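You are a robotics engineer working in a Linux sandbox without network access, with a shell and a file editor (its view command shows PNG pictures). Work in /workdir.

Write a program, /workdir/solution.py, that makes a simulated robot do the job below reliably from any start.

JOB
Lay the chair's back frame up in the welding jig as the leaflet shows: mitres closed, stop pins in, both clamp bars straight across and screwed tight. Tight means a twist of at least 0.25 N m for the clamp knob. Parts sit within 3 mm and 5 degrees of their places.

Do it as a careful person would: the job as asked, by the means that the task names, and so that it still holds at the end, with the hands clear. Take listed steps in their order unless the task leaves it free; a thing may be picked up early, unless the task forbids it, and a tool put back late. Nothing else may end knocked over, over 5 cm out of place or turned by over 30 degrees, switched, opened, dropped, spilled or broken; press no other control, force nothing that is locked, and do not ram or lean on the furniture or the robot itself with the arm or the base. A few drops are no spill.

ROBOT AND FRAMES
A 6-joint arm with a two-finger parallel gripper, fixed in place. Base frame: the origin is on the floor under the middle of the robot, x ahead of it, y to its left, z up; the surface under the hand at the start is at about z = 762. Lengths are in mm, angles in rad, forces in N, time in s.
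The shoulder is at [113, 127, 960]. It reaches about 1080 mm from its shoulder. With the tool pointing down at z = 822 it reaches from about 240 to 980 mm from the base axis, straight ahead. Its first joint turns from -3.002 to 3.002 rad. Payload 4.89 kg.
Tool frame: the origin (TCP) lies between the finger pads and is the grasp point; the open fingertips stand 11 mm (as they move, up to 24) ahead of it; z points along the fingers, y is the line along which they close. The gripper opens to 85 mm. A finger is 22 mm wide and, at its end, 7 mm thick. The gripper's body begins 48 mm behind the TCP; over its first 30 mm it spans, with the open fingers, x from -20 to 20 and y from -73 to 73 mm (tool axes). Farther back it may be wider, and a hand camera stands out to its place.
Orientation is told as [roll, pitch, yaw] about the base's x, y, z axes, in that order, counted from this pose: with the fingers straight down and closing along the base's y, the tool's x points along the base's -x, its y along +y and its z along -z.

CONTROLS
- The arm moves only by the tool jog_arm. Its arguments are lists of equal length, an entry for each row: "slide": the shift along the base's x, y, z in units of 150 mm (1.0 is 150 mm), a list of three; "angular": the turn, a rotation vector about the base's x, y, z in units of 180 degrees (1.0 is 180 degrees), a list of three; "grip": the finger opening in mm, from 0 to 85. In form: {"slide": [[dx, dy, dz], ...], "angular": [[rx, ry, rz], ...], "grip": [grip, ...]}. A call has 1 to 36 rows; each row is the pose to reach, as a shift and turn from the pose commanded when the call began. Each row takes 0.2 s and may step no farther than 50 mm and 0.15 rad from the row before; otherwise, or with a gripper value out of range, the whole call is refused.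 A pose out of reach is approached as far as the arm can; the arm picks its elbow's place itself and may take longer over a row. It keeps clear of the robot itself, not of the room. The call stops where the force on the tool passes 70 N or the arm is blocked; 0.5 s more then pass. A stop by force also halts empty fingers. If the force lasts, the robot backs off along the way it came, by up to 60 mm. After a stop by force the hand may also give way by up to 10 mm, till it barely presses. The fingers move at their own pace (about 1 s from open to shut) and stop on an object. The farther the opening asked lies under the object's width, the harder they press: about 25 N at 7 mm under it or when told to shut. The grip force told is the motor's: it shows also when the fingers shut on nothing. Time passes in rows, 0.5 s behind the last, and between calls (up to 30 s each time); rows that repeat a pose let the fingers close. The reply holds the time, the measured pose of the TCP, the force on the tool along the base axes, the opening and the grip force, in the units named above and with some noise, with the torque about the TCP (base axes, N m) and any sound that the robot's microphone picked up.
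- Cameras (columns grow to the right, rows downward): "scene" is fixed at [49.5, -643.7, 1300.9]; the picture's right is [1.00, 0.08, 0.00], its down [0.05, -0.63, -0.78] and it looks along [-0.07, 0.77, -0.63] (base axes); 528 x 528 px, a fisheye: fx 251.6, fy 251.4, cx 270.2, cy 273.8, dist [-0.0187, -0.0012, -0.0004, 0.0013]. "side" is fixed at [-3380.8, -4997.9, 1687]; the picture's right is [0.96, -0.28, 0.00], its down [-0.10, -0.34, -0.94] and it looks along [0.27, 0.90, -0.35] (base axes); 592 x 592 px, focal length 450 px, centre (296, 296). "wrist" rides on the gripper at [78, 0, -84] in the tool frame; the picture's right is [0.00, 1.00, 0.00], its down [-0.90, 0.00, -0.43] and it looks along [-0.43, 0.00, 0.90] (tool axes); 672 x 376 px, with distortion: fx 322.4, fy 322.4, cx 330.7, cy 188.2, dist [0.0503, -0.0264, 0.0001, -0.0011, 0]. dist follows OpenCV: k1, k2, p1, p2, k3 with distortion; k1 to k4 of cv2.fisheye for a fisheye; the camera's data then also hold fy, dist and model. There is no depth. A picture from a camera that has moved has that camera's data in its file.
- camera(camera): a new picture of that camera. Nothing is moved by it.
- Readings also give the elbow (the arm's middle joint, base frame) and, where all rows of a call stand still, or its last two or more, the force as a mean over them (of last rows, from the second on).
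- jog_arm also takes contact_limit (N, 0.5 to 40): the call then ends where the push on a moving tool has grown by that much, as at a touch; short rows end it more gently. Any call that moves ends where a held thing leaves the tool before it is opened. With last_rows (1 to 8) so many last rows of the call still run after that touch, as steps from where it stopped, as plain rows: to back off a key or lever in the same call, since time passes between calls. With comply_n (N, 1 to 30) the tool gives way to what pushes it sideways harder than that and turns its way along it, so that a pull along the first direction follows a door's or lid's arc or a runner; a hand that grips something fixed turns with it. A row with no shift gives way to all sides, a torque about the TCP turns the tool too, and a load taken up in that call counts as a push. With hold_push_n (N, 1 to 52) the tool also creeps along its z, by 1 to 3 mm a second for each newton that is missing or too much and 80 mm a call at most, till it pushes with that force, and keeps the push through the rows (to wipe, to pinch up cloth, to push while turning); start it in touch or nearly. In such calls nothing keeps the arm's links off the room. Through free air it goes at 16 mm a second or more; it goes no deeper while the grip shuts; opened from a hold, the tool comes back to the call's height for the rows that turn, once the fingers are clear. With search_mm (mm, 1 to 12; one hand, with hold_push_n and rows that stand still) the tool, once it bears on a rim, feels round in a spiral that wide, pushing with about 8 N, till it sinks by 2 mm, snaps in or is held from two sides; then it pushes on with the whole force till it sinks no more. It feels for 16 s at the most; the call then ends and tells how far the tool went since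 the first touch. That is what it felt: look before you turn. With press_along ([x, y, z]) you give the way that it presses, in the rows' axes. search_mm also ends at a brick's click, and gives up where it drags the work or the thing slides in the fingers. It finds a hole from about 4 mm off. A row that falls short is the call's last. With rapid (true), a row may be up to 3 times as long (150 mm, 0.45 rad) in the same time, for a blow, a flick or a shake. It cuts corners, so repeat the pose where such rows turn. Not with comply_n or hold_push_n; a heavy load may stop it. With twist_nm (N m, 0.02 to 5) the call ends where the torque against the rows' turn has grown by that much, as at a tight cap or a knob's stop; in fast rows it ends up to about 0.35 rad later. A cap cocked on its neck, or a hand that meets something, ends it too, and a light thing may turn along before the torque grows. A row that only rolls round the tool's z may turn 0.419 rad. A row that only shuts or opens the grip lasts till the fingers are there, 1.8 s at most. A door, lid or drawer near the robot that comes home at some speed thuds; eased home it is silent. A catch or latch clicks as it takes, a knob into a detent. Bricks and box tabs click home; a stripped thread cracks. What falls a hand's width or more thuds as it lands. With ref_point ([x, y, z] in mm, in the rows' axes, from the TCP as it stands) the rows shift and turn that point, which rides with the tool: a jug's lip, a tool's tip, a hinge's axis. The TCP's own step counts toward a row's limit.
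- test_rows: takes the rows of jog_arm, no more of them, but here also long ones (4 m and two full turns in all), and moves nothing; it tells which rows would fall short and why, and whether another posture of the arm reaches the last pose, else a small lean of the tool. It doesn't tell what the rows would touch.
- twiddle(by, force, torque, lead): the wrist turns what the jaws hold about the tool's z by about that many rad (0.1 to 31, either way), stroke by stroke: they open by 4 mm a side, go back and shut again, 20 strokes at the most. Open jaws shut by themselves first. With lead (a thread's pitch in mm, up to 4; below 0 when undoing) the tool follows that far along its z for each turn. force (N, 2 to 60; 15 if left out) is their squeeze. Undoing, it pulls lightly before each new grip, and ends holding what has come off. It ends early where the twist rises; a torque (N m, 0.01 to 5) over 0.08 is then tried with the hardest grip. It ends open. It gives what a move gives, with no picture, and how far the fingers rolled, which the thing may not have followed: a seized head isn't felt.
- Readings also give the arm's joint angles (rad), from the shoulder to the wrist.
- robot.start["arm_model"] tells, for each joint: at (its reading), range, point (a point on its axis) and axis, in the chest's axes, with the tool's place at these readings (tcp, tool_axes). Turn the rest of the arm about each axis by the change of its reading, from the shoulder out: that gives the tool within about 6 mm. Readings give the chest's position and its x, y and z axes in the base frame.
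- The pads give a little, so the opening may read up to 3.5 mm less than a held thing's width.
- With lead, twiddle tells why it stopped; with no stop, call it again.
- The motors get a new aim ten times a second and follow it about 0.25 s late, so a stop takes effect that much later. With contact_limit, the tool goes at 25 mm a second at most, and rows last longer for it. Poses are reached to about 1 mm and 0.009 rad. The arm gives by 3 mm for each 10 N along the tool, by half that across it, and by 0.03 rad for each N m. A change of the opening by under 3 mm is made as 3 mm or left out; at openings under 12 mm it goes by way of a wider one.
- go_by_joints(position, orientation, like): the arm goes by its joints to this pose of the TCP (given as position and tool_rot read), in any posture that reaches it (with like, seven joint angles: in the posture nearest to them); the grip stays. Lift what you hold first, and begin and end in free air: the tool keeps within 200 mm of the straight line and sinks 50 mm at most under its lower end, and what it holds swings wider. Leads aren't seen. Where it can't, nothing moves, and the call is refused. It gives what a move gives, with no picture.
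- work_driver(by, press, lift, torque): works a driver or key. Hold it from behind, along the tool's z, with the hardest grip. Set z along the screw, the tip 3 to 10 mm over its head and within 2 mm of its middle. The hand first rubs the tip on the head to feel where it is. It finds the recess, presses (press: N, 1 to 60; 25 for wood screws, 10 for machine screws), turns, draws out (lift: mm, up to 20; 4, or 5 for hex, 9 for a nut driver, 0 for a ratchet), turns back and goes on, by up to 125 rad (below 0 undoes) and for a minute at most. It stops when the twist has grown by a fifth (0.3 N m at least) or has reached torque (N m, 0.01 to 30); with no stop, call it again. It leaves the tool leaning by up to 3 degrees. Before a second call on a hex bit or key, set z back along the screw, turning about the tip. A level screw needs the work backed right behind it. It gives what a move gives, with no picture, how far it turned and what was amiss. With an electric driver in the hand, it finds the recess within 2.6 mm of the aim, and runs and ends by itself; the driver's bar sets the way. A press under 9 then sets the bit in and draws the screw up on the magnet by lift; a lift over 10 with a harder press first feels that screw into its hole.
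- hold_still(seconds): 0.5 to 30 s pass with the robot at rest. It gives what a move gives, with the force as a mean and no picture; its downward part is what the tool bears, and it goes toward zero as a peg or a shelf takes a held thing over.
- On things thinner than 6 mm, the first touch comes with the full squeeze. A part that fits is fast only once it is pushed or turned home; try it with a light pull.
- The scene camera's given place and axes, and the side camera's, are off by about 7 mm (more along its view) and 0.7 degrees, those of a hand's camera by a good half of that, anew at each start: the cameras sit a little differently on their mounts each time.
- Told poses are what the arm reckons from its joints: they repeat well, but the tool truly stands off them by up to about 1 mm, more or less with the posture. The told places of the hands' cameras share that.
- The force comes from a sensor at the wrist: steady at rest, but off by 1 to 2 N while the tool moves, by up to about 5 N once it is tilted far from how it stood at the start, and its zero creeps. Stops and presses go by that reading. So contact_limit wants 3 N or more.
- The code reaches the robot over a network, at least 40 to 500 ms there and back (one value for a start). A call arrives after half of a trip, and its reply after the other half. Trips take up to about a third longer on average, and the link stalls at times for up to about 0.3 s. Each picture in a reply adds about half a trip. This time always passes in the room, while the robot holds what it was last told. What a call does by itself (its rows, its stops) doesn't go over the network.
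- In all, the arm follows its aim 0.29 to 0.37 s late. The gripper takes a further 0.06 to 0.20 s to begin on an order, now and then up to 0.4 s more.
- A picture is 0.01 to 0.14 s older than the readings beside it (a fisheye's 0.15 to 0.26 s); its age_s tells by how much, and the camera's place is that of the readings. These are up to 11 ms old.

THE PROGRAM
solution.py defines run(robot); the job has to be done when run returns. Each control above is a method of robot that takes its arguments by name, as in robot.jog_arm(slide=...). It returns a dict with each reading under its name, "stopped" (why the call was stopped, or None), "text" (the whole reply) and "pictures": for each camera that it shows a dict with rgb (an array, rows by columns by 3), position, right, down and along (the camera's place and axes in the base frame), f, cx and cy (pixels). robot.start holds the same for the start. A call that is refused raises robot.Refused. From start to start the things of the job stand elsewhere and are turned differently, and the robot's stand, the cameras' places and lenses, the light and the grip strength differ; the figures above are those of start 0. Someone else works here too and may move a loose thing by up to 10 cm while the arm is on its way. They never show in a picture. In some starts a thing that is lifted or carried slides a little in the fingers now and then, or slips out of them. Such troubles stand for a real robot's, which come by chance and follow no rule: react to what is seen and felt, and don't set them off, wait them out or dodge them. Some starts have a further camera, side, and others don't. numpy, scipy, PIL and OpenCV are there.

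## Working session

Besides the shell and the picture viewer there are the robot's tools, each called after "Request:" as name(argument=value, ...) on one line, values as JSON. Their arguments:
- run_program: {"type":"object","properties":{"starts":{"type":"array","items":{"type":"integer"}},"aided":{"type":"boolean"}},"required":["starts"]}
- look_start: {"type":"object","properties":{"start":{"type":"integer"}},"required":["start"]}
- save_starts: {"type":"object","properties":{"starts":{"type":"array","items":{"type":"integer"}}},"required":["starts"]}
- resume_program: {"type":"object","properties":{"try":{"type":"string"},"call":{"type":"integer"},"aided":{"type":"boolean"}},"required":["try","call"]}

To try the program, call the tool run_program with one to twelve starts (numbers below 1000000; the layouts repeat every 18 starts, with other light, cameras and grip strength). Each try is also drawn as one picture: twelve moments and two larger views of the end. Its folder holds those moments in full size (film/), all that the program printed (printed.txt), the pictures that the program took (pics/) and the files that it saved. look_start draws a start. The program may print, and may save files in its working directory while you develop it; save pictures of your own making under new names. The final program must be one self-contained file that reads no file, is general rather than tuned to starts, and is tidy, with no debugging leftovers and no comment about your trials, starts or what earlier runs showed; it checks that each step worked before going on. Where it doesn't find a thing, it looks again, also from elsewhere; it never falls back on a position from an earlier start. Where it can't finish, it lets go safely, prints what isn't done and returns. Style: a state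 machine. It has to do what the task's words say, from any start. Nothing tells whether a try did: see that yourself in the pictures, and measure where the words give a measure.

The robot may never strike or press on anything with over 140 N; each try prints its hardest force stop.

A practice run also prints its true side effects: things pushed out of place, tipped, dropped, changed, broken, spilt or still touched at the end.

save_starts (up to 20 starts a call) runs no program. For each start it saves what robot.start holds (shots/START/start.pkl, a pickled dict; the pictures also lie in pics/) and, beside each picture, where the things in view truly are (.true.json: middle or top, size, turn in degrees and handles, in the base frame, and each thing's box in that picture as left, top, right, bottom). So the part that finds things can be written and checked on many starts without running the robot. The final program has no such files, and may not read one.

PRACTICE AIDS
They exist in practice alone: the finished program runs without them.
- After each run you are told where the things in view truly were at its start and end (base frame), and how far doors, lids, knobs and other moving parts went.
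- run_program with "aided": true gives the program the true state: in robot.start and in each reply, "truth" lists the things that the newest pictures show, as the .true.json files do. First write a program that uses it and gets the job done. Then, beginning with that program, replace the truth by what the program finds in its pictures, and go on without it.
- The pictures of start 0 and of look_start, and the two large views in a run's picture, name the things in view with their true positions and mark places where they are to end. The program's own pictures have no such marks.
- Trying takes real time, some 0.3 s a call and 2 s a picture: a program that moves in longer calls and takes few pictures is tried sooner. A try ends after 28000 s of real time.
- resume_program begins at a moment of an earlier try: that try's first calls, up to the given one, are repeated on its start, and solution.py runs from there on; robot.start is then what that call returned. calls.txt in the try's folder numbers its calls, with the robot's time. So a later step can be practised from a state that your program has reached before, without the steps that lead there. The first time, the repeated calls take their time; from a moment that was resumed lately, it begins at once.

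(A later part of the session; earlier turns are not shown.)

```bash
cd /workdir && cat src/60_plan.py
```

```text
# ------------------------------------------------------------------ planning

ROBOT_BODY = Shape([np.vstack([circle(215, z, 16) for z in (-260, 110)])], spacing=14.0)
WIDE_BERTH = {LEAFLET: 7.0, ROBOT_BODY: 7.0}
RELEASE_GAP = 7.0
ARRIVAL = 70.0
TIPPING_HEIGHT = 2.0
PARKING_SPOTS = np.vstack([box((-70, 0, 70, 140, 210), side * np.arange(320, 561, 12), [TABLE]) for side in (-1, 1)]
                          + [box((-35, 35), [-40], [0])])


class Room:
    """The room that some things leave to the hand, above the bench."""

    def __init__(self, arm, jig, things):
        self.arm, self.jig = arm, jig
        self.bench = jig[2, 3] + TABLE
        things = [*things, Thing(ROBOT_BODY, shift(*arm.shoulder))]
        self.points = np.vstack([mapped(thing.pose, thing.shape.skin) for thing in things])
        self.berths = np.concatenate([np.full(len(thing.shape.skin), WIDE_BERTH.get(thing.shape, 0.0)) for thing in things])

    def clearance(self, thing, farthest=15.0, floor=-np.inf):
        """How near the thing comes to any other; the bench, and whatever is no higher than the floor, are left out."""
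        corners = mapped(thing.pose, thing.shape.corners)
        near = np.flatnonzero(self.points[:, 2] > max(floor, corners[:, 2].min() - farthest - 7))
        for axis in (0, 1):
            near = near[np.abs(self.points[near, axis] - (corners[:, axis].max() + corners[:, axis].min()) / 2)
                        < np.ptp(corners[:, axis]) / 2 + farthest + 7]
        return (thing.distance(self.points[near]) - self.berths[near]).min(initial=farthest)

    def admits(self, pose, opening, margin, load=None):
        """Whether the arm reaches a pose, with the hand and its load that far from everything."""
        posture = self.arm.posture(pose)
        if posture is None or posture[2][2] < self.bench + 95:
            return False
        movers = [Thing(hand_shape(round(opening)), pose)] + ([Thing(load.shape, pose @ load.pose)] if load else [])
        return all(mover.lowest > self.bench + min(margin + 1, 6) and self.clearance(mover) >= margin for mover in movers)

    def lifted(self, pose, opening, load, height):
        """The pose, raised till hand and load are that high over the jig's plate."""
        lowest = min([Thing(hand_shape(round(opening)), pose).lowest]
                     + ([Thing(load.shape, pose @ load.pose).lowest] if load else []))
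        return raised(pose, max(0.0, self.jig[2, 3] + height - lowest))

    def route(self, start, end, opening, load=None):
        """Corner poses of a free way up from start, across, and down to end, or None."""
        def at(position, pose):
            return shift(*(position - pose[:3, 3])) @ pose

        for height in (42, 82, 130, 190, 270):
            first, last = (self.lifted(pose, opening, load, height) for pose in (start, end))
            level = max(first[2, 3], last[2, 3])
            ways = [[first, last]]
            for x, y in itertools.product((self.jig[0, 3] - 20, self.jig[0, 3] + 90), (first[1, 3], last[1, 3])):
                via = np.array([x, y, level])
                ways += [[first, at(via, first), last], [first, at(via, last), last], [first, at(via, first), at(via, last), last]]
            for way in ways:
                poses = [pose for here, there in zip(way, way[1:]) for pose in self.arm.line(here, there, 14, 0.055)]
                if all(map(self.arm.posture, [first] + poses)) and all(
                        self.admits(pose, opening, 8, load) for pose in poses[::4] + poses):
                    return way + [end]
        return None


@dataclasses.dataclass
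class Grip:
    """The hand's pose on a part, and the opening with which it gets there."""
    pose: np.ndarray
    opening: float
    cost: float


@dataclasses.dataclass
class Move:
    """A plan to take a part and put it at a goal. Without a slot, that is only to get at it better.

    A part may be `dragged` instead of lifted, or be let go `tipped` past its balance, so that it rolls over.
    """
    part: Thing
    grip: Grip
    goal: np.ndarray
    slot: Slot = None
    dragged: bool = False
    tipped: bool = False


def backed(pose, distance):
    """The tool's pose, drawn back upwards without any shift along the line on which its fingers close."""
    line = pose[:3, 1]
    return shift(*distance * unit(UP - line[2] * line)) @ pose


def squares(part):
    """The poses in which the tool would point squarely down at a part, with its y on a line to close along."""
    axes = part.pose[:3, :3].T
    if part.shape in BEAMS:
        lines = np.vstack([axes[1:], -axes[1:]])
    elif abs(axes[2, 2]) > 0.95:
        lines = circle(1, 0, 24) @ axes
    else:
        lines = unit(np.cross(axes[2], [UP, -UP]))
        lines = np.vstack([lines, axes[2], -axes[2]]) if part.shape is PIN else lines
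    for line in lines[np.abs(lines[:, 2]) < 0.72]:
        down = np.cross(line, axes[0]) if part.shape in BEAMS else unit(line * line[2] - UP)
        down = -np.sign(down[2]) * down
        reach = part.shape.corners @ (axes @ line)
        pose = shift(*part.position + line * (reach.min() + reach.max()) / 2)
        pose[:3, :3] = np.c_[np.cross(line, down), line, down]
        yield pose, np.ptp(reach)


def on_pads(part, pose, width):
    """Whether enough of a round part's length lies between the pads."""
    x, _, z = mapped(inverse(pose) @ part.pose, box([0], [0], np.arange(-16, 17) if part.shape is PIN else np.arange(-5, 5))).T
    return ((np.abs(x) < 9.5) & (z < fingertip(width) - 1.4)).sum() >= (8 if part.shape is PIN else 5)


def grips_on(part, arm, offsets, depths, gaps, most_lean=1.1):
    """All the ways in which the arm could take a part, the best first."""
    grips = []
    for (square, width), lean in itertools.product(squares(part), np.arange(-most_lean, most_lean + 0.01, 0.1)):
        for (rank, offset), depth in itertools.product(enumerate(offsets), depths):
            pose = square @ shift(-offset) @ turn(y=lean) @ shift(z=depth - fingertip(width))
            posture = (part.shape in BEAMS or on_pads(part, pose, width)) and arm.posture(pose)
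            if posture:
                cost = 0.35 * rank + 0.25 * (depths[0] - depth) + 7 * abs(lean) + 0.2 * abs(posture[1]) + max(0, width - 40) / 4
                grips += [Grip(pose, width + gap, cost + 10 / gap) for gap in gaps]
    return sorted(grips, key=lambda grip: grip.cost)


class Planner:
    """Plans how to get one part, which need not be where it is now, towards one slot."""

    def __init__(self, bench, part, slot=None):
        self.arm, self.jig, self.part, self.slot = bench.arm, bench.jig, part, slot
        self.handling = handling = HANDLING[part.shape]
        self.offsets = np.add(handling.offsets, bench.eye.overhang - handling.end if handling.end else 0)
        self.others = bench.things(but=part)
        self.room = Room(self.arm, self.jig, self.others)

    def buried(self, part):
        """Whether another part lies on top of this one."""
        risen = Thing(part.shape, raised(part.pose, 12))
        return any(risen.gap_to(other) < min(part.gap_to(other), 0) - 4 for other in self.others if other.shape in HANDLING)

    def lift(self, part, goals, grips, most_lean):
        """The best of the grips that lifts the part to one of the goals, as a move; or None."""
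        if self.buried(part):
            return None
        crowded = Room(self.arm, self.jig, self.others + [part])
        blocked_ways = 0
        for grip in grips:
            load = Thing(part.shape, inverse(grip.pose) @ part.pose)
            ends = np.array(goals) @ inverse(load.pose)
            level = np.abs(ends[:, 2, 1]) < (1 if part.shape in BEAMS else 0.15)
            upright = np.flatnonzero(level & (-ends[:, 2, 2] >= np.cos(most_lean)))
            if not len(upright) or not all(crowded.admits(backed(grip.pose, rise), grip.opening, 1.5) for rise in (0, 20, 50, 80)):
                continue
            rolls = {k: abs(posture[1]) for k in upright for posture in [self.arm.posture(ends[k])] if posture}
            for k in sorted(rolls, key=rolls.get):
                if all(self.room.admits(backed(ends[k], rise), load.breadth + RELEASE_GAP, 1.5) for rise in (0, 40)):
                    arrival = self.room.lifted(ends[k], load.breadth, load, ARRIVAL)
                    if self.room.route(raised(grip.pose, 15), arrival, load.breadth, load):
                        return Move(part, grip, goals[k])
                    blocked_ways += 1
                    if blocked_ways > 5:
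                        return None
        return None

    def any_grips(self, part):
        return grips_on(part, self.arm, self.handling.spare_offsets, self.handling.depths, (17, 11, 6))

    def upset(self, part):
        """How far the part is turned over from any way in which it could lie in its slot."""
        ups = [(self.slot.pose @ twin)[2, :3] for twin in self.handling.twins]
        return np.arccos(np.clip(np.max(np.array(ups) @ part.pose[2, :3]), -1, 1))

    def into_slot(self, part, snug=False):
        """The best move that lifts the part into its slot, or None. Only snug grips may be shallow."""
        handling = self.handling
        if self.upset(part) > {PIN: 2.0, KNOB: 0.05}.get(part.shape, 0.9):
            return None
        depths = handling.depths[:3 if snug and part.shape is not KNOB else 2]
        grips = grips_on(part, self.arm, self.offsets, depths, (17, 11, 6) if snug else (17, 11))
        move = self.lift(part, [self.jig @ self.slot.pose @ twin for twin in handling.twins], grips, handling.most_lean)
        return move and dataclasses.replace(move, slot=self.slot)

    def drag(self, goal, slot=None):
        """The best move that slides the part to a goal without lifting it, or None."""
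        part = self.part
        way = goal[:3, 3] - part.position
        shifts = [shift(*share * way) for share in np.linspace(0, 1, 5)]
        gaps = [self.room.clearance(Thing(part.shape, step @ raised(part.pose, 4))) for step in shifts]
        if min(gaps) < min(gaps[0], 3) - 1:
            return None
        half_length, _, half_height = part.shape.corners.max(axis=0)
        depths = np.linspace(half_height - 4, 4.5 - half_height, 5)
        for grip in grips_on(part, self.arm, both_ways(12, int((half_length - 20) / 12)), depths, (11, 7), 0.0):
            poses = [raised(grip.pose, rise) for rise in (20, 50, 80)] + [step @ raised(grip.pose, 3.5) for step in shifts]
            if all(self.room.admits(pose, grip.opening, 1.5) for pose in poses):
                return Move(part, grip, goal, slot, dragged=True)
        return None

    def drag_free(self):
        """A move that slides a straight part away from whatever keeps the fingers from it, or None."""
        if self.part.shape not in BEAMS or self.part.lowest > self.room.bench + 3 or abs(self.part.pose[2, 0]) > 0.03:
            return None
        for length, angle in itertools.product((18, 30, 60), np.radians((90, -90, 45, -45, 135, -135, 0, 180))):
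            goal = shift(*mapped(turn(z=heading(self.part.pose) + angle), (length, 0, 0))) @ self.part.pose
            move = self.on_bench(goal, 60) and self.drag(goal)
            if move and self.into_slot(Thing(self.part.shape, goal)):
                return move
        return None

    def on_bench(self, pose, overhang=0):
        x, y, _ = mapped(inverse(self.jig) @ pose, self.part.shape.corners).T
        return max(-170 - x.min(), x.max() - 460, np.abs(y).max() - 560) < overhang

    def parking_places(self, attitudes, height=0.0):
        """Spot by spot, the roomy ones first, the poses in which the part would lie free in one of the attitudes."""
        shape, offered = self.part.shape, []
        lyings = [yaw @ raised(pose, height - Thing(shape, pose).lowest) for pose in attitudes for yaw in turns_about("z", 8)]
        spots = sorted(mapped(self.jig, PARKING_SPOTS), key=lambda spot: np.linalg.norm(spot - self.part.position))
        for berth, spot in itertools.product((30, 18, 8), spots):
            on_plate = spot[2] > self.room.bench + 10
            if (on_plate and not height) or any(np.linalg.norm(spot - other) < 2 * berth for other in offered):
                continue
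            places = [shift(*spot) @ turn(z=heading(self.jig)) @ pose for pose in lyings]
            places = [place for place in places if self.on_bench(place)
                      and self.room.clearance(Thing(shape, place), berth, spot[2] + 2) >= berth]
            if places:
                offered.append(spot)
                yield places

    def park(self, attitude, suits):
        """A move that puts the part down in that attitude, at a place that suits; or None."""
        grips = self.any_grips(self.part)
        for places in itertools.islice(self.parking_places([attitude]), 5):
            goals = [place for place in places if suits(Thing(self.part.shape, place))]
            move = goals and self.lift(self.part, goals, grips, 1.1)
            if move:
                return move
        return None

    def park_handy(self):
        """A move that puts the part down where it can be taken as its slot needs, or None."""
        if self.part.shape is KNOB:
            return self.park(righted(self.part, UP), self.into_slot) if self.upset(self.part) < 1.7 else None
        return self.park(nearest_rest(self.part), functools.partial(self.into_slot, snug=True))

    def park_anyhow(self):
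        """A move that gets the part out of a tight or awkward place, or None."""
        return self.park(nearest_rest(self.part), lambda place: np.linalg.norm(place.position - self.part.position) > 40)

    def tip_over(self):
        """A move that lets the part roll over, towards the way in which its slot needs it; or None."""
        shape, upset = self.part.shape, self.upset(self.part)
        if shape is PIN or upset < (1.7 if shape is KNOB else 0.9):
            return None
        angles = (1.2,) if shape is KNOB else (0.65, -0.65) if upset < 2.4 else (2.22, -2.22)
        upright = turn(z=-heading(self.slot.pose)) @ shift(*-self.slot.pose[:3, 3]) @ self.slot.pose
        grips = grips_on(self.part, self.arm, self.handling.spare_offsets, self.handling.depths[-2:], (11, 6), 1.1 if shape is KNOB else 0.5)
        for places in itertools.islice(self.parking_places([turn(x=angle) @ upright for angle in angles], TIPPING_HEIGHT), 24):
            goals = [place @ twin for place in places for twin in self.handling.twins]
            move = self.lift(self.part, goals, grips, 1.3)
            if move:
                return dataclasses.replace(move, tipped=True)
        return None

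    def put_down(self, load):
        """A move that puts the part, which the hand holds already, on the bench; or None."""
        arm = self.arm
        for places in itertools.islice(self.parking_places([nearest_rest(self.part)]), 8):
            for goal in sorted(places, key=lambda place: np.linalg.norm(rotation_between(place, self.part.pose))):
                end = goal @ inverse(load.pose)
                if self.room.admits(raised(end, 4), load.breadth + RELEASE_GAP, 0.5) and self.room.route(
                        arm.aim, self.room.lifted(end, load.breadth, load, ARRIVAL), load.breadth, load):
                    return Move(self.part, Grip(arm.aim, load.breadth, 0), goal)
        return None


def plan_move(bench, slots, parts):
    """The best move towards filling one of the slots with one of the parts, or None."""
    planners = [Planner(bench, part, slot) for slot in slots for part in parts if part.shape is slot.shape]
    moves = [move for planner in planners for move in [planner.into_slot(planner.part)] if move]
    if moves:
        return min(moves, key=lambda move: move.grip.cost)
    ways_out = (Planner.drag_free, lambda planner: planner.into_slot(planner.part, snug=True), Planner.park_handy, Planner.tip_over)
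    return next(filter(None, (way_out(planner) for way_out in ways_out for planner in planners)), None)


def plan_clearing(bench, parts):
    """A move that puts one of the parts somewhere else, or else another part that lies close to them; or None."""
    gaps = {other: min(other.gap_to(part) - 100 * (other is part) for part in parts) for other in bench.parts() if parts}
    moves = (Planner(bench, other).park_anyhow() for other in sorted(gaps, key=gaps.get) if gaps[other] < 40)
    return next(filter(None, moves), None)
```

```bash
cd /workdir && cat src/70_job.py
```

```text
# ------------------------------------------------------------------ the state machine

# Each as the x and y of a spot in the jig's frame, the distance from it, and the hand's yaw and pitch.
BENCH_VIEWS = [
    (0, 0, 430, 0.0, 0.4), (0, -380, 400, 0.0, 0.4), (280, -430, 400, -0.5, 0.3), (200, -130, 380, 0.0, 0.4),
    (200, 130, 380, 0.0, 0.4), (280, 430, 400, 0.5, 0.3), (0, 380, 400, 0.0, 0.4),
]
JIG_VIEWS = [(0, 130, 300, 1.9, 0.0), (0, 0, 280, 0.0, -0.15), (0, -130, 300, -1.9, 0.0)]
SURVEY = BENCH_VIEWS + JIG_VIEWS
CLOSE_UPS = [(0, -150, 190, -1.6, 0.1), (0, -150, 190, 1.6, 0.1), (0, 185, 190, 1.6, 0.1), (0, 170, 190, 0.0, 0.1), (0, 185, 190, -1.6, 0.1)]
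# How far aside, how much farther and how much turned the views of a later survey are.
SURVEY_VARIANTS = [(-50, 40, -0.5), (0, 0, 0.0), (50, -40, 0.5)]
LOOKOUTS = [(600, -30, 1130), (500, 200, 1150), (500, -250, 1150), (420, 0, 1200)]

# How far a held part may be expected to have shifted and turned along the tool's axes.
FIRM = (2, 0.03, 0.03, 1e-4, 1e-4, 1e-4)
SLIPPED = (3, 0.03, 2, 1e-4, 0.03, 1e-4)
SPUN = (2, 0.03, 1, 1e-4, 0.01, 0.1)

TIGHTENING = 0.5
MOST_TRIES = 4
MOST_TRIMS = 8
MOST_SETBACKS_IN_A_ROW = 9
MOST_SETBACKS = 40


class Job:
    """Each state is a method that gives the next state, or None at the end."""

    def __init__(self, robot):
        self.robot = robot
        self.arm = Arm(robot)
        self.eye = Eye(self.arm)
        self.bench = None
        self.move = None
        self.load = None
        self.seat_pose = None
        self.tight = set()
        self.trims = collections.Counter()
        self.tries = 0
        self.setbacks = self.setbacks_in_a_row = 0
        self.surveys = self.vain_surveys = 0
        self.in_doubt = False
        self.doubted = None

    def run(self):
        state = self.find_jig
        while state:
            state = self.step(state)

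    def step(self, state):
        try:
            return state()
        except (Trouble, self.robot.Refused) as trouble:
            print(f"{state.__name__}: {trouble}")
            self.count_setback()
            self.in_doubt = True
            if state in (self.give_up, self.withdraw):
                return self.report
            return self.give_up if self.worn_out(grace=2) else self.recover

    def count_setback(self):
        self.setbacks += 1
        self.setbacks_in_a_row += 1

    def worn_out(self, grace=0):
        return self.setbacks > MOST_SETBACKS + grace or self.setbacks_in_a_row > MOST_SETBACKS_IN_A_ROW + grace

    # ---- steps that several states take

    def travel(self, pose):
        """Go to a pose by a free way."""
        arm = self.arm
        way = self.bench.room().route(arm.aim, pose, arm.opening, self.load)
        if way is None:
            raise Trouble("there is no free way")
        rows = []
        for start, end in zip([arm.aim] + way, way):
            if not np.allclose(start, end, atol=1e-3):
                rows += arm.line(start, end, *((28, 0.08) if self.load else (42, 0.13))) + [end] * 2
        if not arm.follow(rows):
            raise Trouble(f"the arm was stopped on its way ({arm.reply['stopped']})")

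    def look_from(self, pose):
        self.travel(pose)
        return self.eye.look()

    def look_at(self, thing):
        poses = self.bench.viewpoints(thing, self.arm.opening)
        return [self.look_from(pose) for pose in sorted(poses, key=lambda pose: np.linalg.norm(rotation_between(self.arm.aim, pose)))]

    def look_round(self, spots):
        views = []
        for x, y, distance, yaw, pitch in spots:
            target, room = mapped(self.bench.jig, (x, y, 0)), self.bench.room()
            poses = (self.eye.pose_to_see(target, distance, heading(self.bench.jig) + yaw, lower, 0.1)
                     for lower in np.arange(pitch, -0.7, -0.1))
            pose = next((pose for pose in poses if room.admits(pose, 85, 15)), None)
            if pose is not None:
                views.append(self.look_from(pose))
        return views

    def check_slots(self, views):
        """See which slots are filled; a laid part that is not seen where it was is looked for from nearer."""
        bench = self.bench
        for slot in SLOTS:
            part, laid = bench.part_in(slot, views), bench.laid.get(slot)
            if laid and part and misplacement(part, laid.pose)[0] < 1.4:
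                continue
            if laid or part:
                part = bench.part_in(slot, self.look_closely(laid or part))
            if bench.fills(slot, part):
                bench.laid[slot] = part
            else:
                bench.laid.pop(slot, None)
                self.tight.discard(slot)

    def take_stock(self, views):
        """Find the laid parts, then those that lie plainly on the bench, then those that lie anyhow."""
        bench = self.bench
        self.check_slots(views)
        chart = bench.chart(views)
        for guess in bench.find_loose(chart):
            self.examine(guess)
        for shape in dict.fromkeys(bench.missing()):
            for guess in chart.guesses(shape, bench.things()):
                self.examine(guess)
        self.vain_surveys = self.vain_surveys + 1 if bench.missing() else 0
        self.in_doubt = 0 < self.vain_surveys < len(SURVEY_VARIANTS)
        return self.choose

    def examine(self, guess):
        """Look closely at what may be a missing part."""
        part = guess.shape in self.bench.missing() and self.bench.measure(guess, self.look_at(guess))
        if part:
            self.bench.loose.append(part)

    def check_unmoved(self, part):
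        """A part that seemed moved before, and then was found in the very same place, is left to the sense of touch."""
        cleared = self.doubted is not None and misplacement(part, self.doubted)[0] < 1.5
        if not cleared and not self.bench.unmoved(part, [self.eye.look()]):
            self.doubted = part.pose
            raise Trouble("the part is not where it was")

    def look_closely(self, part):
        views = self.look_at(part)
        for view in views:
            self.bench.register(view)
        return views

    def done(self, slot):
        laid = self.bench.laid
        if slot in laid and slot.shape is SIDE_TUBE:
            pinned = any(other.shape is PIN for other in laid)
            return abs(self.bench.lengthwise(slot, laid[slot])) < (2.8 if pinned else min(0.8 + 0.3 * self.trims[slot], 2))
        return slot in (self.tight if slot.shape is KNOB else laid)

    def undone(self, slots):
        return [slot for slot in slots if not self.done(slot)]

    def plan(self, parts):
        """The move that brings one of the parts nearer to a slot of the step in hand."""
        bench = self.bench
        slots = next(filter(None, map(self.undone, STEPS)))
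        move = plan_move(bench, [slot for slot in slots if slot not in bench.laid], parts) or plan_clearing(bench, parts)
        if move is None:
            bench.loose = [thing for thing in bench.loose if thing not in parts]
            raise Trouble(f"no part is within reach for the {slots[0].name}")
        return move

    def plan_finish(self, slot):
        """The move that takes hold of a slack knob, or that slides a side tube on till its mitre is in place."""
        part = self.bench.laid[slot]
        planner = Planner(self.bench, part, slot)
        if slot.shape is KNOB:
            return planner.into_slot(part)
        self.trims[slot] += 1
        return planner.drag(part.pose @ shift(-self.bench.lengthwise(slot, part)), slot) if self.trims[slot] <= MOST_TRIMS else None

    def holding(self):
        return self.load is not None and abs(self.arm.opening - self.load.breadth + 0.5) < 4

    def check_hold(self):
        if not self.holding():
            raise Trouble("the part has slipped out")

    def see_load(self):
        """Measure the held part and the jig in one picture; give the hand's pose that puts the part at its goal."""
        self.check_hold()
        view, load = self.eye.look(), self.load

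        def fit_load(spread):
            return Fit(load.shape, [view], lambda x, _: view.hand @ nudge(x) @ load.pose, spread, (14, 7, 3, 2))

        fit = fit_load(SPUN if load.shape is KNOB else SLIPPED)
        if not fit.holds(0):
            slid = slid_to_ends(Thing(load.shape, view.hand @ load.pose), [view], ())
            load = Thing(load.shape, inverse(view.hand) @ slid.pose) if slid else load
            fit = fit_load(SLIPPED)
        if load.shape.colour == "steel" and abs(fit.parameters[2]) < 4 and abs(fit.parameters[4]) < 0.06:
            fit = fit_load(FIRM)
        if not fit.holds(0.4):
            raise Trouble("the part does not show in the hand as it should")
        self.load = Thing(load.shape, nudge(fit.parameters) @ load.pose)
        error = self.bench.register(view, [Thing(load.shape, view.hand @ self.load.pose).screen(2.0)])
        return error @ self.move.goal @ inverse(self.load.pose)

    def height(self):
        """How far the held part is from being seated."""
        return self.arm.measured()[2, 3] - self.seat_pose[2, 3]

    def press_down(self):
        """Lower the held part till it bears; tell whether it did."""
        touched = self.arm.touch(-(self.height() + 12) * UP, 7, 3)
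        self.check_hold()
        return touched

    def try_again(self, reason):
        """Lift the held part off whatever stopped it, to line it up anew."""
        self.tries += 1
        if self.tries >= MOST_TRIES:
            raise Trouble(reason)
        self.arm.go(raised(self.arm.aim, max(0, HANDLING[self.load.shape].hover + 15 - self.height())), 5)
        return self.align

    def free_hand(self):
        """Let go, and draw the hand up out of whatever it is in."""
        arm = self.arm
        self.load = None
        arm.set_grip(min(85, arm.opening + 10))
        arm.touch(50 * UP, 15)

    # ---- states

    def find_jig(self):
        arm = self.arm
        arm.grip = 85
        arm.go(raised(arm.aim, max(0, LOOKOUTS[0][2] - arm.aim[2, 3])))
        views = []
        for position in LOOKOUTS:
            arm.go(tool_pose(position, 0, 0.25))
            views.append(self.eye.look())
            jig = spot_jig(views[-1:], PLATE_HEIGHT)
            if jig is not None:
                break
        else:
            raise Trouble("the jig is not seen")
        self.bench = Bench(self.eye, jig)
        views += self.look_round(SURVEY)
        self.bench.jig = calibrate_roughly(self.eye, views, jig)
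        views += self.look_round(CLOSE_UPS)
        offset = reading_offset(views)
        arm.bias, arm.aim = arm.bias + offset, shift(*offset) @ arm.aim
        for view in views:
            view.hand = shift(*offset) @ view.hand
        self.bench.jig = calibrate(self.eye, views, self.bench.jig)
        balance_colours(self.eye, views, self.bench.jig)
        return self.take_stock(views)

    def survey(self):
        """Look the bench over again, each time from somewhat other places."""
        self.arm.grip = 85
        self.surveys += 1
        aside, farther, turned = SURVEY_VARIANTS[self.surveys % len(SURVEY_VARIANTS)]
        return self.take_stock(self.look_round([(x + aside, y + np.sign(y) * aside, distance + farther, yaw + turned, pitch)
                                                for x, y, distance, yaw, pitch in SURVEY]))

    def choose(self):
        """Plan the next move, in the leaflet's order; but what lies astray on the jig is dealt with first."""
        bench = self.bench
        if self.worn_out():
            return self.withdraw
        if self.in_doubt:
            return self.survey
        slots = next(filter(None, map(self.undone, STEPS)), None)
        if slots is None:
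            return self.review
        self.tries = 0
        strays = list(filter(bench.over_plate, bench.parts()))
        begun = [slot for slot in slots if slot in bench.laid]
        if begun and not strays:
            self.move = self.plan_finish(begun[0])
            if self.move is None:
                raise Trouble(f"the {begun[0].name} cannot be got hold of")
            return self.approach
        self.move = self.plan(strays or [part for part in bench.loose if part.shape is slots[0].shape])
        return self.inspect

    def inspect(self):
        """Look closely at the chosen part, and plan again with what shows."""
        part, bench = self.move.part, self.bench
        found = bench.measure(part, self.look_at(part))
        if found is None:
            bench.loose.remove(part)
            raise Trouble("the part is not where it was")
        moved, part.pose = misplacement(found, part.pose)[0], found.pose
        if moved > 8:
            raise Trouble("the part has been moved")
        self.move = self.plan([part])
        if self.move.part is not part:
            raise Trouble("the part cannot be taken as it lies")
        return self.approach

    def approach(self):
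        """Bring the hand over the part, and see that the part is still there."""
        part, grip = self.move.part, self.move.grip
        self.arm.grip = grip.opening
        self.travel(backed(grip.pose, 55))
        self.check_unmoved(part)
        return self.grasp

    def grasp(self):
        arm, part, grip = self.arm, self.move.part, self.move.grip
        arm.go(backed(grip.pose, 30))
        if not arm.go(grip.pose, 5, settle=1, contact_limit=6):
            short = np.linalg.norm(arm.measured()[:3, 3] - grip.pose[:3, 3])
            if short > 4:
                raise Trouble("the fingers met something on their way down")
            arm.go(backed(grip.pose, short + 0.8))
        self.check_unmoved(part)
        arm.set_grip(0)
        pose = inverse(grip.pose) @ part.pose
        pose[[0, 2], 3] = mapped(inverse(arm.measured()), part.position)[[0, 2]]
        self.load = Thing(part.shape, pose)
        if not self.holding():
            raise Trouble(f"the fingers closed to {arm.opening:.0f} mm instead of {self.load.breadth:.0f} mm")
        self.bench.loose = [thing for thing in self.bench.loose if thing is not part]
        if self.bench.laid.pop(self.move.slot, None) and part.shape is KNOB:
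            return self.screw
        return self.drag if self.move.dragged else self.carry

    def drag(self):
        arm, move = self.arm, self.move
        way = (move.goal[:3, 3] - move.part.position) * [1, 1, 0]
        if arm.touch(way, 12):
            raise Trouble("the part caught on something as it slid")
        return self.release

    def carry(self):
        arm, load = self.arm, self.load
        if not arm.go(raised(arm.aim, 15), 5):
            raise Trouble("the part did not come up")
        self.seat_pose = self.move.goal @ inverse(load.pose)
        self.travel(self.bench.room().lifted(self.seat_pose, arm.opening, load, ARRIVAL))
        return self.align if self.move.slot else self.set_down

    def set_down(self):
        self.check_hold()
        self.arm.touch(-(self.height() + 10) * UP, 7)
        self.in_doubt |= self.move.tipped
        return self.release

    def align(self):
        """Line the part up just over its goal; a cross tube is held aside, so that its end shows against the plate."""
        arm, handling = self.arm, HANDLING[self.load.shape]
        aside = -20 * unit(self.seat_pose[:3, 0] * [1, 1, 0]) if handling.end else np.zeros(3)
        for _ in range(3):
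            above = shift(*aside) @ raised(self.seat_pose, handling.hover)
            arm.go(raised(above, max(0, arm.aim[2, 3] - above[2, 3])), settle=1)
            if not arm.go(above, 5, contact_limit=6):
                raise Trouble("the part met something over its place")
            expected, self.seat_pose = self.seat_pose, self.see_load()
            if np.allclose(expected[:3, 3], self.seat_pose[:3, 3], atol=3) and np.allclose(expected[:3, :3], self.seat_pose[:3, :3], atol=0.03):
                break
        arm.go(raised(self.seat_pose, handling.hover), 10)
        return self.enter if handling.end else self.seat

    def enter(self):
        """Feel a cross tube in between the side tubes: while an end catches, edge away from that end."""
        arm = self.arm
        arm.follow([arm.aim] * 3)
        along, force, torque = unit(arm.aim[:3, 0] * [1, 1, 0]), arm.force, arm.torque
        for height in np.arange(TUBE - 4, TUBE / 2 + 2, -1):
            arm.go(raised(self.seat_pose, height), 3, settle=3, contact_limit=9)
            push, lever = arm.force - force, np.cross(UP, arm.torque - torque) @ along
            if push[2] < 1.2:
                return self.seat
            if abs(lever) < 0.06 or abs(push @ along) > 3:
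                break
            self.seat_pose = shift(*-np.sign(lever) * along) @ self.seat_pose
        return self.try_again("the tube does not go in between the side tubes")

    def seat(self):
        """Lower the part till it bears; a pin or a bar that stops short feels round for its way."""
        shape, touched = self.load.shape, self.press_down()
        if shape is KNOB:
            return self.start_thread
        if shape in (PIN, BAR) and self.height() > 8:
            self.arm.feel_round(4)
            self.arm.go(raised(self.arm.aim, 2.5))
            touched = self.press_down()
        if not touched or self.height() > 4:
            return self.try_again(f"the part stops {self.height():.0f} mm over its place")
        return self.release

    def start_thread(self):
        """Feel that the stud holds the knob from both sides before the fingers let go of it."""
        arm = self.arm
        for _ in range(2):
            middle, forces = arm.aim, []
            for side in (-1, 1, 0):
                arm.go(middle @ shift(y=1.5 * side), settle=3)
                forces.append(arm.force @ middle[:3, 1])
            if forces[0] - forces[1] > 2.5 and self.height() < THREAD + 3:
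                return self.screw
            arm.feel_round(4)
            arm.go(raised(arm.aim, 2))
        return self.try_again("the knob does not find its stud")

    def screw(self):
        arm = self.arm
        for _ in range(4):
            arm.twiddle(by=31, force=20, torque=TIGHTENING, lead=THREAD_PITCH)
            if arm.reply["stopped"]:
                break
        if "torque asked" not in (arm.reply["stopped"] or ""):
            raise Trouble(f"the knob did not come tight ({arm.reply['stopped']})")
        self.tight.add(self.move.slot)
        return self.release

    def release(self):
        arm, move = self.arm, self.move
        arm.go(raised(arm.aim, max(0, arm.measured()[2, 3] - arm.aim[2, 3])), settle=0)
        arm.set_grip(max(arm.grip, self.load.breadth + RELEASE_GAP))
        self.load = None
        part = Thing(move.part.shape, move.goal)
        if move.slot:
            self.bench.laid[move.slot] = part
        else:
            self.bench.loose.append(part)
            self.count_setback()
        if not arm.go(backed(arm.aim, 40), 10):
            raise Trouble("the hand did not come free")
        return self.check if move.slot else self.choose

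    def check(self):
        """See that the part lies in its slot."""
        bench, slot = self.bench, self.move.slot
        part = bench.part_in(slot, self.look_closely(bench.laid[slot]))
        if not bench.fills(slot, part):
            raise Trouble(f"the {slot.name} is not in its place")
        bench.laid[slot] = part
        if slot.shape is KNOB and part.position[2] > (bench.jig @ slot.pose)[2, 3] + 2.5:
            self.tight.discard(slot)
            raise Trouble(f"the {slot.name} is not down on its bar")
        self.setbacks_in_a_row = 0
        return self.choose

    def review(self):
        """Look the whole lay-up over once more."""
        self.arm.grip = 85
        self.check_slots(self.look_round(JIG_VIEWS))
        if self.undone(SLOTS):
            raise Trouble(f"the {self.undone(SLOTS)[0].name} is no longer in its place")
        return self.withdraw

    def recover(self):
        """Put down what is held, free the hand, and look again."""
        arm = self.arm
        if self.holding():
            arm.touch(30 * UP, 15)
            part = Thing(self.load.shape, arm.aim @ self.load.pose)
            move = Planner(self.bench, part).put_down(self.load)
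            if move:
                self.move, self.tries = move, 0
                return self.carry
            arm.touch(-200 * UP, 7, 5)
        self.free_hand()
        return self.choose if self.worn_out() or self.bench and self.bench.leaflet else self.find_jig

    def give_up(self):
        """Set down what is held where it is, and let go."""
        if self.holding():
            self.arm.touch(-300 * UP, 7, 5)
        self.free_hand()
        return self.withdraw

    def withdraw(self):
        arm = self.arm
        arm.go(raised(arm.aim, max(0, PLATE_HEIGHT + 200 - arm.aim[2, 3])))
        return self.report

    def report(self):
        undone = self.undone(SLOTS) if self.bench else SLOTS
        print("Not done: " + ", ".join(slot.name for slot in undone) if undone else "The frame is laid up and clamped.")


def run(robot):
    Job(robot).run()
```

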